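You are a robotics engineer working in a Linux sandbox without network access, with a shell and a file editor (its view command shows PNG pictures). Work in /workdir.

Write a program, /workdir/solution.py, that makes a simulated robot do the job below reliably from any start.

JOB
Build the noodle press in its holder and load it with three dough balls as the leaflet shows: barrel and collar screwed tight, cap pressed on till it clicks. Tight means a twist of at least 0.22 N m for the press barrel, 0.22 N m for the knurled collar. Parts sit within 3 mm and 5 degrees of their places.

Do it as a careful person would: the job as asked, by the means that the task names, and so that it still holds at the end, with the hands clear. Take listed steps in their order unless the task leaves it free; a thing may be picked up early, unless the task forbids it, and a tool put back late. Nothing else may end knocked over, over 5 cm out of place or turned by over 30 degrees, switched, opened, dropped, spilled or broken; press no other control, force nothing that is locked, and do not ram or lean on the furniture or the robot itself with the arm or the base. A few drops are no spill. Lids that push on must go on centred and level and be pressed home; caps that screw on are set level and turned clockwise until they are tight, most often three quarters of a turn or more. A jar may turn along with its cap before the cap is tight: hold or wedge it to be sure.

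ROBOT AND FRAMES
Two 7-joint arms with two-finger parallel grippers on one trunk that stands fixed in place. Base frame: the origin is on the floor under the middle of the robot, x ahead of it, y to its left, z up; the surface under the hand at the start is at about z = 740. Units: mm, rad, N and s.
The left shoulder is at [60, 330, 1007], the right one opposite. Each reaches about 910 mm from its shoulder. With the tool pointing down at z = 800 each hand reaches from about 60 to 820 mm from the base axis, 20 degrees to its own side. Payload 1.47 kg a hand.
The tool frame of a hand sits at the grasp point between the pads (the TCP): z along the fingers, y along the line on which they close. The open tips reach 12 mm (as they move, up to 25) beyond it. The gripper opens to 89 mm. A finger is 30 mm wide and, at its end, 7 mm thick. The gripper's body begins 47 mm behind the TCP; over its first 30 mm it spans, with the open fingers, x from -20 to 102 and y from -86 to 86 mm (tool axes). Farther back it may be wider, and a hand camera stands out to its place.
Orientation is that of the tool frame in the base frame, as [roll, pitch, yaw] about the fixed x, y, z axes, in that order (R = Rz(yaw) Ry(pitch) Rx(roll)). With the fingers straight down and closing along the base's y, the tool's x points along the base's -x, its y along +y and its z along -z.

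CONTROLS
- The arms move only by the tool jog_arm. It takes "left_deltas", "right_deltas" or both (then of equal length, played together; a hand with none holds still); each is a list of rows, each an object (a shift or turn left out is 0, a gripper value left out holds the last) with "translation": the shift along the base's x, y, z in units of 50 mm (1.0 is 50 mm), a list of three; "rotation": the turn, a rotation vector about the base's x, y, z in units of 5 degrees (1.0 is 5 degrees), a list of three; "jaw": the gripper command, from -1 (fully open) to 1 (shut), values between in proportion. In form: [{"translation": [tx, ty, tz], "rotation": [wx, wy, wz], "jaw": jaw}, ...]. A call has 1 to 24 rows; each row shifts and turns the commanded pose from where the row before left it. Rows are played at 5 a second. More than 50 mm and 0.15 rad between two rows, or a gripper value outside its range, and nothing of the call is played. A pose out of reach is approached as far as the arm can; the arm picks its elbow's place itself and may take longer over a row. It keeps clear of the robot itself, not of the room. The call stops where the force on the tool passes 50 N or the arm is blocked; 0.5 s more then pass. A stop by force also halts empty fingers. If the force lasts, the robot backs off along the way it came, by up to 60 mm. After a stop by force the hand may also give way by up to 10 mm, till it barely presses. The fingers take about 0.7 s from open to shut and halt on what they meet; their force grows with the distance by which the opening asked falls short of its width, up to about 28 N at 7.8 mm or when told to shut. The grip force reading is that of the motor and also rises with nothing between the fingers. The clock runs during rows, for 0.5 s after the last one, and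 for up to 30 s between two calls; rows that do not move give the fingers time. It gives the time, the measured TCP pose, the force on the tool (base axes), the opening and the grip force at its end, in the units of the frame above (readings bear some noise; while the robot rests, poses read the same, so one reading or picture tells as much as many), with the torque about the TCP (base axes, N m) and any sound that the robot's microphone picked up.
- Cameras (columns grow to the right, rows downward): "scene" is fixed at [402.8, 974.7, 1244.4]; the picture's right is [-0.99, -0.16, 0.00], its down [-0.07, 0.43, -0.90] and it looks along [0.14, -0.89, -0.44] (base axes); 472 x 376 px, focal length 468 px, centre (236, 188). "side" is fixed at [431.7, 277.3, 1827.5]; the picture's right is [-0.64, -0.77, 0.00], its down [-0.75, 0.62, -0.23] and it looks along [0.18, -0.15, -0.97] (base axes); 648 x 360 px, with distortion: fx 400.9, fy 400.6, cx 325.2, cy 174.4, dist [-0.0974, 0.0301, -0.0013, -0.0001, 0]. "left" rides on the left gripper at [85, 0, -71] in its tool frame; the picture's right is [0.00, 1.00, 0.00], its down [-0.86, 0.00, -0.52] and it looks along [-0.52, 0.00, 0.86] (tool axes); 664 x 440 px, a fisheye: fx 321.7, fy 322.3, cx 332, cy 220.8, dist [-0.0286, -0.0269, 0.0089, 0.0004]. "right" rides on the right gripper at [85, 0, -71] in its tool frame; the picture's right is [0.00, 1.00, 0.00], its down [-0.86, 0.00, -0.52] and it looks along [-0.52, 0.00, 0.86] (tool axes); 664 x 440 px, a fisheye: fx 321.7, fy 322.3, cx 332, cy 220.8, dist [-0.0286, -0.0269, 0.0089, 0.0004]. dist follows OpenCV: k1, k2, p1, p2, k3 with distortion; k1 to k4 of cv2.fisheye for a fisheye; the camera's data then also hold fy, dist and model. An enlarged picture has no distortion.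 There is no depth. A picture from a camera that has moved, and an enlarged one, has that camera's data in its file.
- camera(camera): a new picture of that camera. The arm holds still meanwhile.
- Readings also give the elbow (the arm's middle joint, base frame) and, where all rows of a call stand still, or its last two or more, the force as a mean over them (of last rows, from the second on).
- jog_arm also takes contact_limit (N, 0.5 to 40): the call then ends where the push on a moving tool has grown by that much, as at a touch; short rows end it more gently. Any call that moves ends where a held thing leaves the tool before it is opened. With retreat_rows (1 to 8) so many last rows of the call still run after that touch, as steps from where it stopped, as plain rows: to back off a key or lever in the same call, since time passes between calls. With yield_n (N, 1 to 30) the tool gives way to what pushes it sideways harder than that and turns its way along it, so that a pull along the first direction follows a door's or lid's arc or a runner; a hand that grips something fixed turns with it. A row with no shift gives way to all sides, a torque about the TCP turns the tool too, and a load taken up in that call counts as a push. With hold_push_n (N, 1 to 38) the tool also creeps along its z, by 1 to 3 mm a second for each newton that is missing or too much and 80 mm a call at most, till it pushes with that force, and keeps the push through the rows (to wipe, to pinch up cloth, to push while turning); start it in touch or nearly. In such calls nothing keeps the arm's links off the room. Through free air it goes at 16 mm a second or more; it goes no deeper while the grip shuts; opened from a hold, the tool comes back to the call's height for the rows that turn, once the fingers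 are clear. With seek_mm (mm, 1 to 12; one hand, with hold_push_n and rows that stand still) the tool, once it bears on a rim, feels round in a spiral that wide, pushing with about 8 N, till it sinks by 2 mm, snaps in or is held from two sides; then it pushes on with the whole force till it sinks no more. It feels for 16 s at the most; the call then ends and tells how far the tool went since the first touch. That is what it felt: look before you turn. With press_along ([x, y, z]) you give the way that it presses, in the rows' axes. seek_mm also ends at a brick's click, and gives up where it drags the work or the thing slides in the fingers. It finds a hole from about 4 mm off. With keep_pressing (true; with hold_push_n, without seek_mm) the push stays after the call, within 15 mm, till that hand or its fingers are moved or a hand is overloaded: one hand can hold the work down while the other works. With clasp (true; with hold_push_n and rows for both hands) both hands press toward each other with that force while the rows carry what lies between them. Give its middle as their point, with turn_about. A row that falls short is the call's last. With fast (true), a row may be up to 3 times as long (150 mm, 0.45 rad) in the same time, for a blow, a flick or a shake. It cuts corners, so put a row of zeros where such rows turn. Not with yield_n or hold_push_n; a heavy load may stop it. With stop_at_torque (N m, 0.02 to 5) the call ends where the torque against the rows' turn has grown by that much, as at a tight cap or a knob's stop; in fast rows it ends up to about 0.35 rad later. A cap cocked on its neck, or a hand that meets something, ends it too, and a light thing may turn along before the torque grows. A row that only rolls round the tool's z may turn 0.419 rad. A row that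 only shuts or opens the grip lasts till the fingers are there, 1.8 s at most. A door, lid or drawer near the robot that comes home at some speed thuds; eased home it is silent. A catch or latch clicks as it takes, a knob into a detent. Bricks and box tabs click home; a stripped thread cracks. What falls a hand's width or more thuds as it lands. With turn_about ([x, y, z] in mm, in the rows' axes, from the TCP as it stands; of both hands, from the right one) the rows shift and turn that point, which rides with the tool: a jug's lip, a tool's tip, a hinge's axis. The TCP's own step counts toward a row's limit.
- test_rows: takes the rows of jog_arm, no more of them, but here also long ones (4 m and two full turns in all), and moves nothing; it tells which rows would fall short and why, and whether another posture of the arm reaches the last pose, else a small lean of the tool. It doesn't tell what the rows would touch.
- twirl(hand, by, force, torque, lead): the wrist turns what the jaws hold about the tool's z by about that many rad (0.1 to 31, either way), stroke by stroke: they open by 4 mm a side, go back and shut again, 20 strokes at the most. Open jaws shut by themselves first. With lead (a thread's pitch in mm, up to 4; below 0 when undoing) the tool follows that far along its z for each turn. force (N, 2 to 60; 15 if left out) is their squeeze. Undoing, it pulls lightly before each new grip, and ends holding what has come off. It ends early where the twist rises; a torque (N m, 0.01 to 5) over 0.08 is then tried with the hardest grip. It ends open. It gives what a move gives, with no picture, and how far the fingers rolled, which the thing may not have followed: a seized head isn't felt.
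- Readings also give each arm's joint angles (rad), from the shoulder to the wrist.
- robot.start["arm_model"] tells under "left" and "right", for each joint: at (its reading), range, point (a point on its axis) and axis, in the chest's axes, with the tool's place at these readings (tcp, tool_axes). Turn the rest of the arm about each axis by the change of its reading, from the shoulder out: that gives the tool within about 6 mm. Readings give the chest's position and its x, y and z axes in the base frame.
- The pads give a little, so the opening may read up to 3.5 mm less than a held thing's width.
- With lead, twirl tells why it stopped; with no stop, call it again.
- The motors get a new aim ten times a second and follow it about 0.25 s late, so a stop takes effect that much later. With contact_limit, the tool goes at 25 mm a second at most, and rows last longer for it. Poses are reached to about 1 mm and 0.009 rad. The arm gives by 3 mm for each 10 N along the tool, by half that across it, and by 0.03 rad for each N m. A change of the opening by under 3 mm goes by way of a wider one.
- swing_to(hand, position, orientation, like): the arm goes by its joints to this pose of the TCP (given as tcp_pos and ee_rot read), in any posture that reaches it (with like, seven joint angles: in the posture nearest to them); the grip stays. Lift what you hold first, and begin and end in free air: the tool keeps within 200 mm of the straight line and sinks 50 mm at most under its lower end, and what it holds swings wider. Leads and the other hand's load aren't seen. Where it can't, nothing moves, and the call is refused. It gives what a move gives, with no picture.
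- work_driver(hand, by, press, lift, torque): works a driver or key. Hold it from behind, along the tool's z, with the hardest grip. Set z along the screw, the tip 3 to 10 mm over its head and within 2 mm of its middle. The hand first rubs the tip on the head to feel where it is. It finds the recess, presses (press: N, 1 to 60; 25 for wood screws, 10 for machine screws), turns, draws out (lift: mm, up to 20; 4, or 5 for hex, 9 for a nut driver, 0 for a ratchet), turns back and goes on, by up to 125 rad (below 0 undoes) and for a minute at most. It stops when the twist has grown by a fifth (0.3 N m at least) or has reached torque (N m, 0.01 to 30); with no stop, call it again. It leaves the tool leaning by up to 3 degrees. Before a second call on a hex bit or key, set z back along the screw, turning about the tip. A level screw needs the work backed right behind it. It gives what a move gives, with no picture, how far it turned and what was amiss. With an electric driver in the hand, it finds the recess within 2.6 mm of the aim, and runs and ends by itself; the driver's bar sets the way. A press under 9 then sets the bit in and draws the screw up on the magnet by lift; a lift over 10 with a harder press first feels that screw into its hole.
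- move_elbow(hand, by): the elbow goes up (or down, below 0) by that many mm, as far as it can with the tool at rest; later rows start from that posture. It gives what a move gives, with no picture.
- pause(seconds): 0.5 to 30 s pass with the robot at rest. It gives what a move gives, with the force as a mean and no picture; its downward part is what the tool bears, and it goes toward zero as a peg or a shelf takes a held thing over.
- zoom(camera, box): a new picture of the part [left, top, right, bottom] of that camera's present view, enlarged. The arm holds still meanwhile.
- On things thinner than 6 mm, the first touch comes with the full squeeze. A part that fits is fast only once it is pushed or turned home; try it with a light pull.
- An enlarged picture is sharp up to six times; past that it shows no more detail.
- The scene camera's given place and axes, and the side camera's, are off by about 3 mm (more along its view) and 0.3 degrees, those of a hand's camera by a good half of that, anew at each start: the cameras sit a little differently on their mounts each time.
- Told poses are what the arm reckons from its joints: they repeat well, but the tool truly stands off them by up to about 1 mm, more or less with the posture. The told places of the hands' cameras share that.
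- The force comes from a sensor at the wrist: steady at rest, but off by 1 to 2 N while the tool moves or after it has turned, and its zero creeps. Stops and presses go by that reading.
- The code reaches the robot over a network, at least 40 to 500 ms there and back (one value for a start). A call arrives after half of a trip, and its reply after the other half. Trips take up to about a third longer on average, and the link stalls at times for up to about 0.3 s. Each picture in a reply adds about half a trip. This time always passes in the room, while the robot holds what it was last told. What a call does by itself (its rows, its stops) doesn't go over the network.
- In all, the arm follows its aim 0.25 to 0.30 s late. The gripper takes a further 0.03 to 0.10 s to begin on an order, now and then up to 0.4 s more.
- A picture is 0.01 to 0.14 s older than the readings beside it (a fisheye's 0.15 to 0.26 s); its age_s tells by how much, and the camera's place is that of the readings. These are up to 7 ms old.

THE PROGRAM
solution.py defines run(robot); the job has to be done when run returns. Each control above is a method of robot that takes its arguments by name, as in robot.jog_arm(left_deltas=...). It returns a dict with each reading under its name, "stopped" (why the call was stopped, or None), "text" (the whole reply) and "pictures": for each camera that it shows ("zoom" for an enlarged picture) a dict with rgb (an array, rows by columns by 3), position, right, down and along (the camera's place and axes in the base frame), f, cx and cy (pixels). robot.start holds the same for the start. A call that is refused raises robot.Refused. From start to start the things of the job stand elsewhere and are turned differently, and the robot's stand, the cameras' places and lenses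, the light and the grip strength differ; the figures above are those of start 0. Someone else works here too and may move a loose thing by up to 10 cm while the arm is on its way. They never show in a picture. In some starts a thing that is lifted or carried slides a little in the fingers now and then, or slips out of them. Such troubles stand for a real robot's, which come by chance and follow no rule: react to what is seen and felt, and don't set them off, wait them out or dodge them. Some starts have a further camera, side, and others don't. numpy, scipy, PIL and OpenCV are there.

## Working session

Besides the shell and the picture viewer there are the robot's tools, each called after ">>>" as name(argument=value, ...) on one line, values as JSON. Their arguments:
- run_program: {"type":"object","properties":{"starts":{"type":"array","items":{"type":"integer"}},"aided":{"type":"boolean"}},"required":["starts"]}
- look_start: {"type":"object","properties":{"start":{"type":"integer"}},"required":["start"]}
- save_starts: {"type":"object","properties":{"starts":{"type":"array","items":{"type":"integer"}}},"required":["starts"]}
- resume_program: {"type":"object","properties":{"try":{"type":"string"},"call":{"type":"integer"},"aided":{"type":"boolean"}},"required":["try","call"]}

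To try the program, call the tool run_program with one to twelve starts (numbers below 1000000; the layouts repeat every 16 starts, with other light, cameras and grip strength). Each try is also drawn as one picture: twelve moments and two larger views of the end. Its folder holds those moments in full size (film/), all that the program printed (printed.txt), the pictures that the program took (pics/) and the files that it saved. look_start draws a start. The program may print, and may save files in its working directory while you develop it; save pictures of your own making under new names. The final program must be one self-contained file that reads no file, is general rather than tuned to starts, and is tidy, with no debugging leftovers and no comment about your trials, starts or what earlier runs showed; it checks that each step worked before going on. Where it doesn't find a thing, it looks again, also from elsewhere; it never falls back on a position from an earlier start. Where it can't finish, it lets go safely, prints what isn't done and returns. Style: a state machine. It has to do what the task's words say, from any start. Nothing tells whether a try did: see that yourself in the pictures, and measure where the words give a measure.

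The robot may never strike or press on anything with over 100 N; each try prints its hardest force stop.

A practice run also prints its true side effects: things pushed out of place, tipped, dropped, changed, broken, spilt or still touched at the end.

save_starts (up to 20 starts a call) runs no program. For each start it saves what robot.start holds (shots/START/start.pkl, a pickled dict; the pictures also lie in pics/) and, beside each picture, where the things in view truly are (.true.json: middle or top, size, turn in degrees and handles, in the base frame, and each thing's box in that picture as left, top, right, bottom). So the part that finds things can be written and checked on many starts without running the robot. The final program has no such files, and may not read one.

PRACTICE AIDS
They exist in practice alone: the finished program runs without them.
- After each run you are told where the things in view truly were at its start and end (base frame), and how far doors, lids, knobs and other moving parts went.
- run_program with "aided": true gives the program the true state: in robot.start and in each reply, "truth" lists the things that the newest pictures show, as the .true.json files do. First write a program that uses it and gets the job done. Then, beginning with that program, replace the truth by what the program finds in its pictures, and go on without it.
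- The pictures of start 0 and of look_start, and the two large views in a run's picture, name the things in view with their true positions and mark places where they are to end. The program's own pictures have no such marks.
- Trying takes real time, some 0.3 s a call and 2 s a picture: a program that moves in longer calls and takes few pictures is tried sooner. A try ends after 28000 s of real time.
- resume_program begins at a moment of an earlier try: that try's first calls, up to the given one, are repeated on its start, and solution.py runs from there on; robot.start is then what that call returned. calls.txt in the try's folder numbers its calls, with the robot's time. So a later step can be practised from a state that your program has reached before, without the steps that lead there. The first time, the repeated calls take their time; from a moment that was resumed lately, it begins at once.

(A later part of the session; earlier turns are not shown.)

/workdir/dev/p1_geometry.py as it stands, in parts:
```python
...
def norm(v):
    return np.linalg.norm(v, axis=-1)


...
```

View /workdir/pics/m1.png

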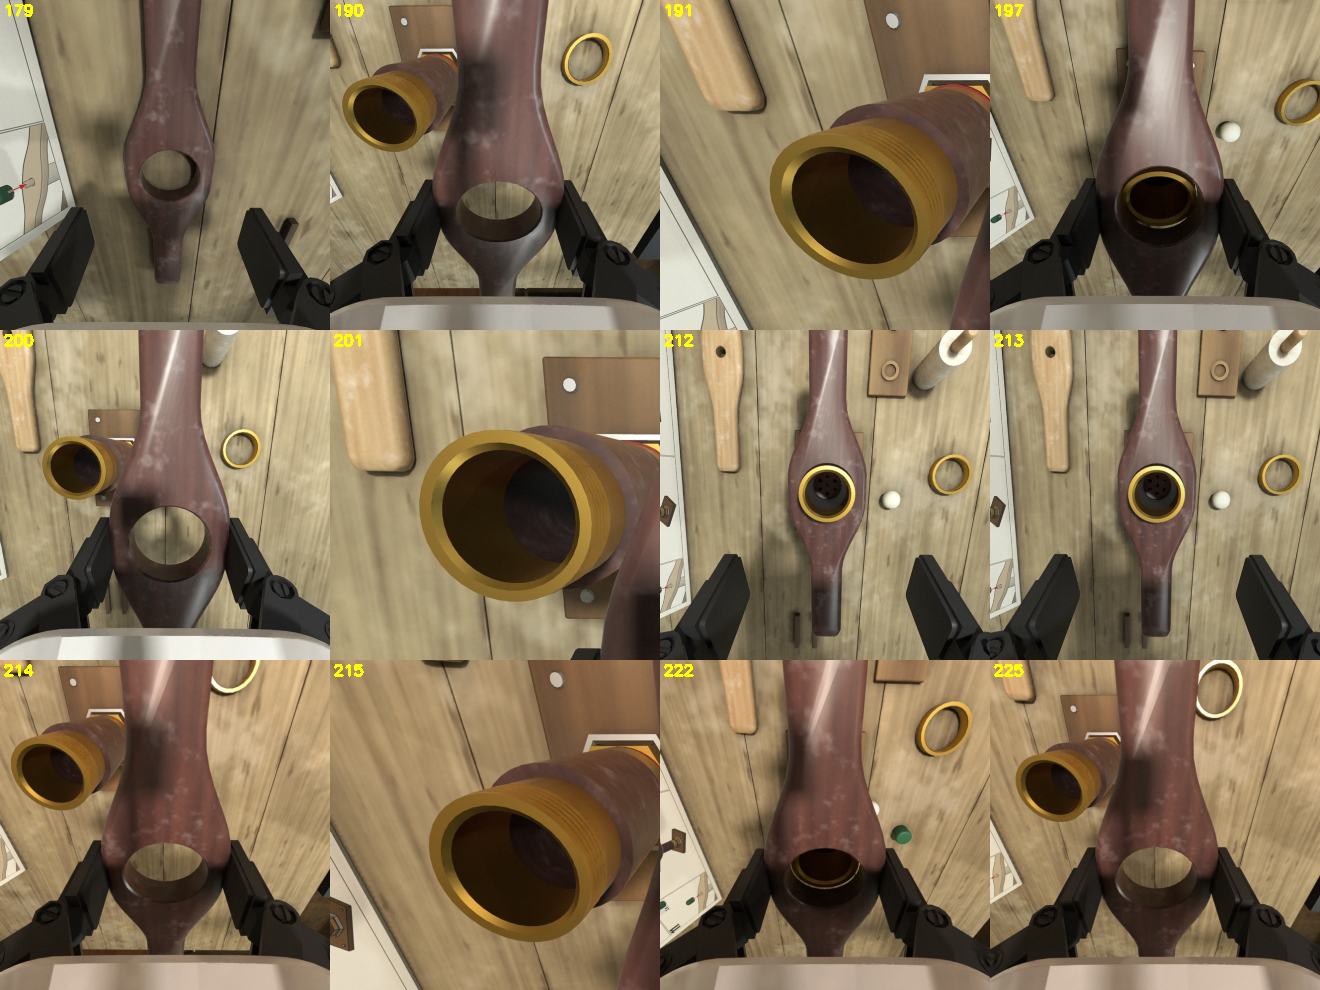

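```bash
cd /workdir; cat > dev/ballsheet.py <<'E'
import sys,glob,json,cv2,numpy as np,re
rows=[]
for run in sys.argv[1:]:
    ims=[]
    for f in sorted(glob.glob(f'runs/{run}/pics/*_zoom.json'),key=lambda f:int(re.findall(r'/(\d+)_zoom',f)[0])):
        j=json.load(open(f))
        if j['position'][2]>1030 and j['position'][2]<1050 and j['f']>1200:
            ims.append((f,j['position']))
    from collections import Counter
    c=Counter((round(p[0]/25+.2),round(p[1]/25+.2)) for f,p in ims).most_common(1)[0][0]
    ims=[f for f,p in ims if (round(p[0]/25+.2),round(p[1]/25+.2))==c][-3:]
    rows.append(np.hstack([cv2.resize((255*(cv2.imread(f.replace('json','png'))/255.)**.5).astype('uint8'),(210,210),interpolation=cv2.INTER_AREA) for f in ims]))
cv2.imwrite('pics/m1.png',np.vstack([np.hstack(rows[i:i+2]) for i in range(0,len(rows),2)]))
E
python dev/ballsheet.py 066_start116 066_start117 066_start118 066_start119 066_start120 066_start121 066_start122 066_start123
```

```text
Traceback (most recent call last):
  File "/workdir/dev/ballsheet.py", line 10, in <module>
    c=Counter((round(p[0]/25+.2),round(p[1]/25+.2)) for f,p in ims).most_common(1)[0][0]
      ~~~~~~~~~~~~~~~~~~~~~~~~~~~~~~~~~~~~~~~~~~~~~~~~~~~~~~~~~~~~~~~~~~~~~~~~~~~~^^^
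IndexError: list index out of range
```

View /workdir/pics/m1.png

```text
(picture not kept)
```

```bash
cd /workdir; sed -i 's/>1030 and/>1100 and/; s/<1050 and/<1122 and/; s/>1200/>900/' dev/ballsheet.py; python dev/ballsheet.py 066_start116 066_start117 066_start118 066_start119 066_start120 066_start121 066_start122 066_start123 && echo ok
```

```text
Traceback (most recent call last):
  File "/workdir/dev/ballsheet.py", line 13, in <module>
    cv2.imwrite('pics/m1.png',np.vstack([np.hstack(rows[i:i+2]) for i in range(0,len(rows),2)]))
                              ~~~~~~~~~^^^^^^^^^^^^^^^^^^^^^^^^^^^^^^^^^^^^^^^^^^^^^^^^^^^^^^^^
ValueError: all the input array dimensions except for the concatenation axis must match exactly, but along dimension 1, the array at index 0 has size 840 and the array at index 1 has size 1260
```

View /workdir/pics/m1.png

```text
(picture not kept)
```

```bash
cd /workdir; cat > dev/ballsheet.py <<'E'
import sys,glob,json,cv2,numpy as np,re
rows=[]
for run in sys.argv[1:]:
    ims=[]
    for f in sorted(glob.glob(f'runs/{run}/pics/*_zoom.json'),key=lambda f:int(re.findall(r'/(\d+)_zoom',f)[0])):
        j=json.load(open(f))
        if 1100<j['position'][2]<1122 and j['f']>900: ims.append((f,np.array(j['position'])))
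    best=max(([f for f,p in ims if np.linalg.norm((p-q)[:2])<6] for _,q in ims),key=len)[-3:]
    print(run,len(best))
    t=[cv2.resize((255*(cv2.imread(f.replace('json','png'))/255.)**.5).astype('uint8'),(210,210),interpolation=cv2.INTER_AREA) for f in best]
    rows.append(np.hstack(t+[t[0]*0]*(3-len(t))))
cv2.imwrite('pics/m2.png',np.vstack([np.hstack(rows[i:i+2]) for i in range(0,len(rows),2)]))
E
python dev/ballsheet.py 066_start116 066_start117 066_start118 066_start119 066_start120 066_start121 066_start122 066_start123 && echo ok
```

```text
066_start116 3
066_start117 1
066_start118 3
066_start119 3
066_start120 3
066_start121 3
066_start122 3
066_start123 3
ok
```

View /workdir/pics/m2.png

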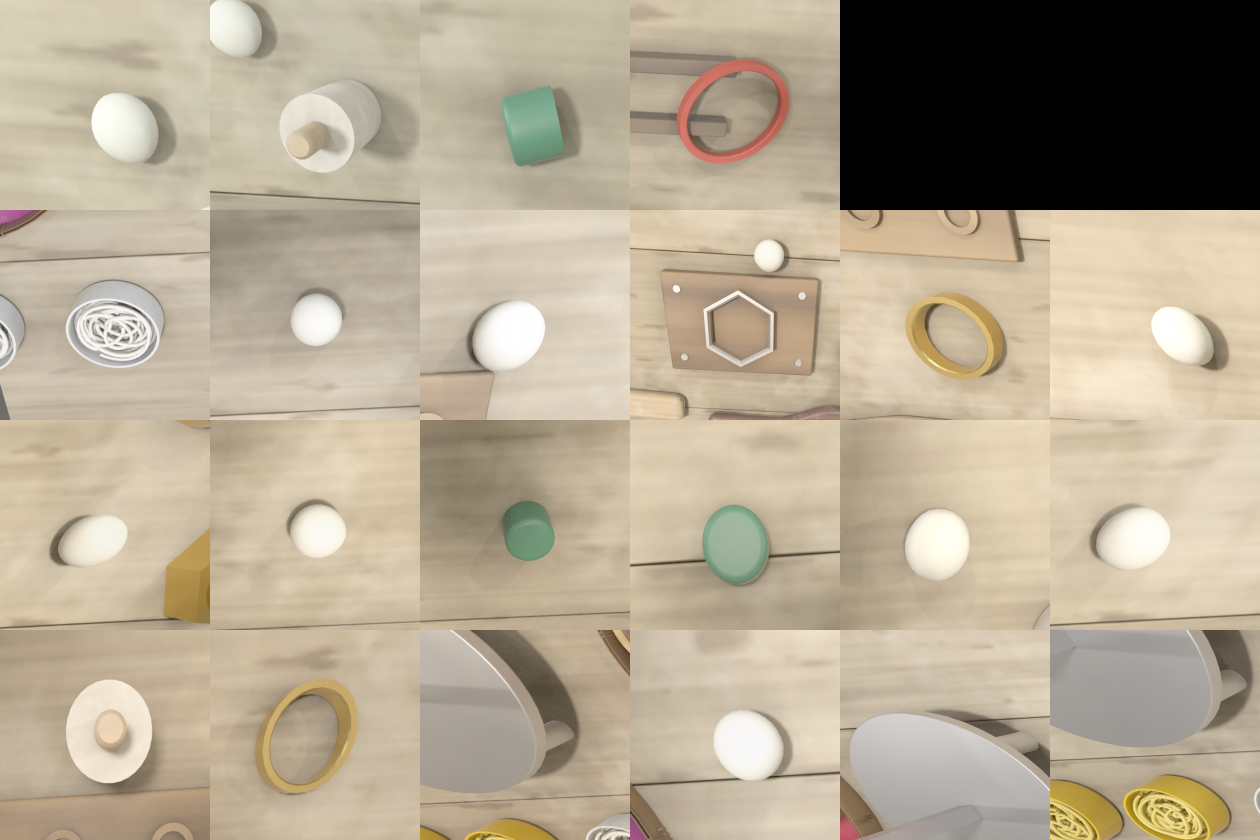

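```bash
cd /workdir; cmp solution.py dev/final_065.py && echo "solution.py = tested version"; sed -i "s/1100<j\['position'\]\[2\]<1122 and j\['f'\]>900/1030<j['position'][2]<1052/" dev/ballsheet.py; python dev/ballsheet.py 066_start116 066_start117 066_start118 066_start119 066_start120 066_start121 066_start122 066_start123 && echo ok
```

```text
solution.py = tested version
066_start116 3
066_start117 3
066_start118 3
066_start119 3
066_start120 3
066_start121 3
066_start122 3
066_start123 3
ok
```

View /workdir/pics/m2.png

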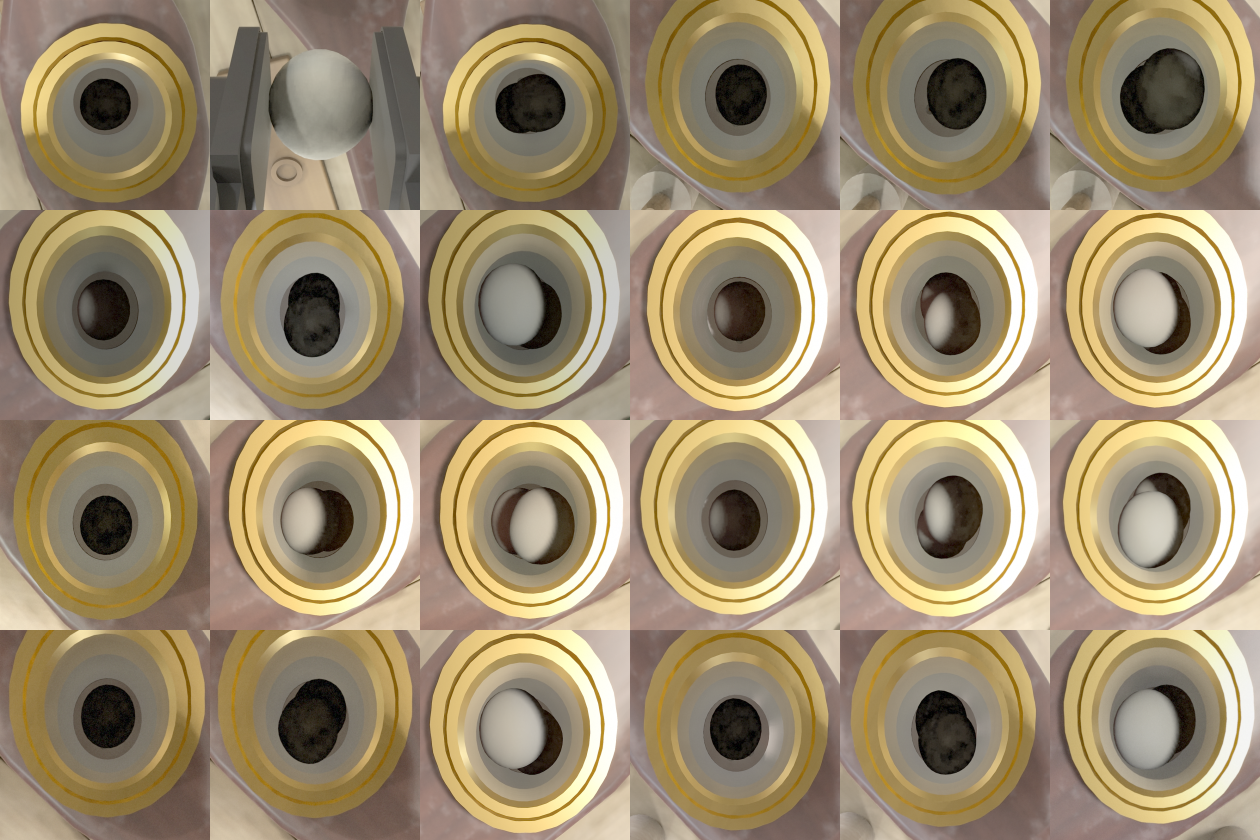

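View /workdir/runs/066_start126/film.png

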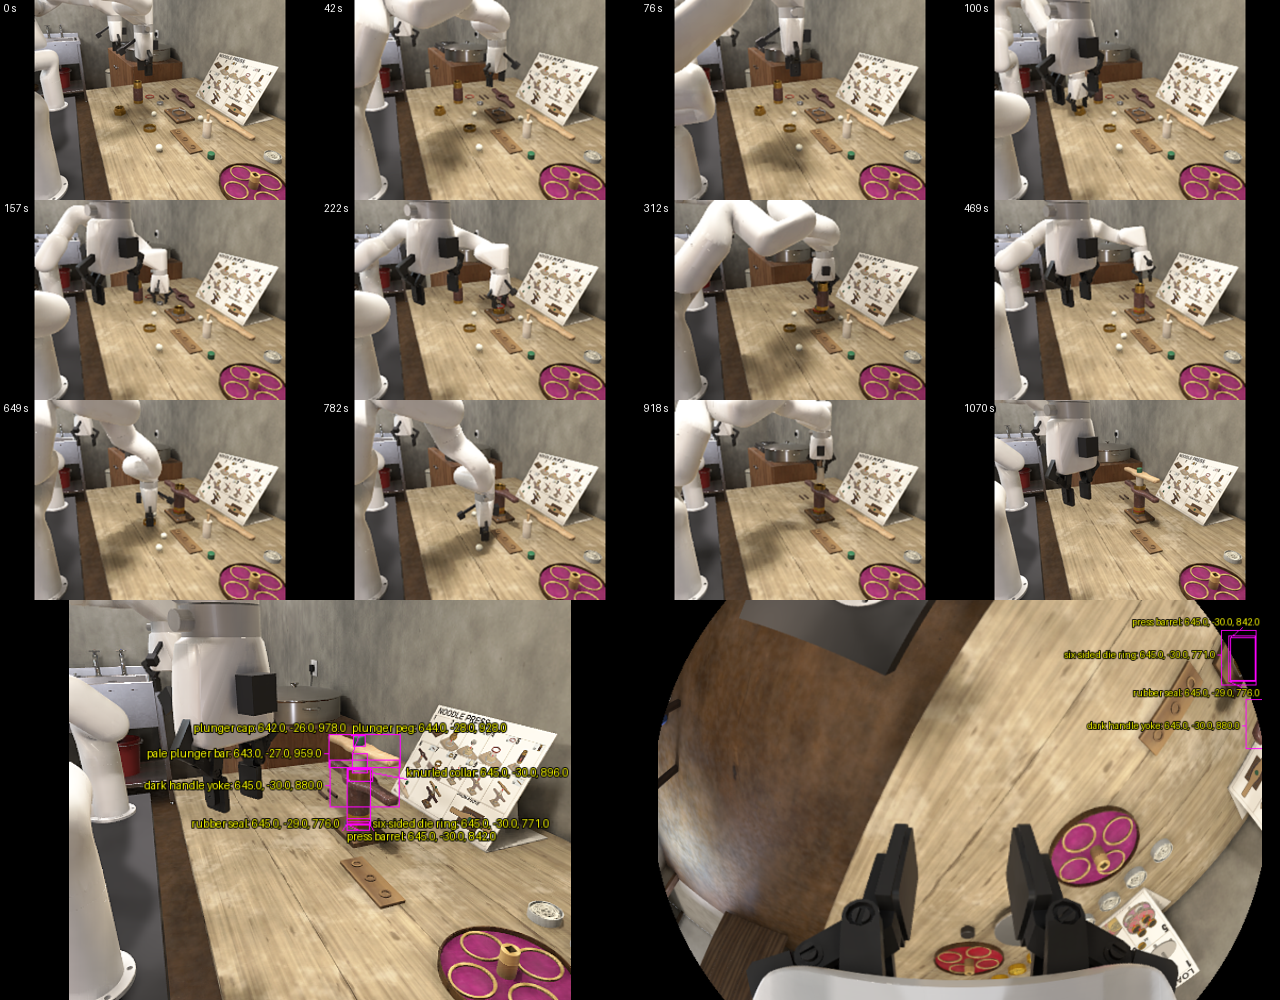

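```bash
cd /workdir/runs; for p in "left the tool" "slid in the fingers" "not properly between" "met something" "not where it was put" "built and loaded"; do echo "$p: events $(cat 06[56]_*/printed.txt | grep -c "$p") tries $(grep -l "$p" 06[56]_*/printed.txt | sed 's/.*start//; s/\/.*//' | tr '\n' ' ')"; done; grep -c "left the tool" 065_start113/printed.txt
```

```text
left the tool: events 16 tries 107 108 109 110 111 113 116 120 123 126 
slid in the fingers: events 7 tries 106 109 117 119 123 127 
not properly between: events 6 tries 113 114 117 121 125 
met something: events 4 tries 107 118 
not where it was put: events 1 tries 116 
built and loaded: events 21 tries 106 107 108 109 110 111 112 114 115 116 117 118 119 120 121 122 123 124 125 126 127 
2
```

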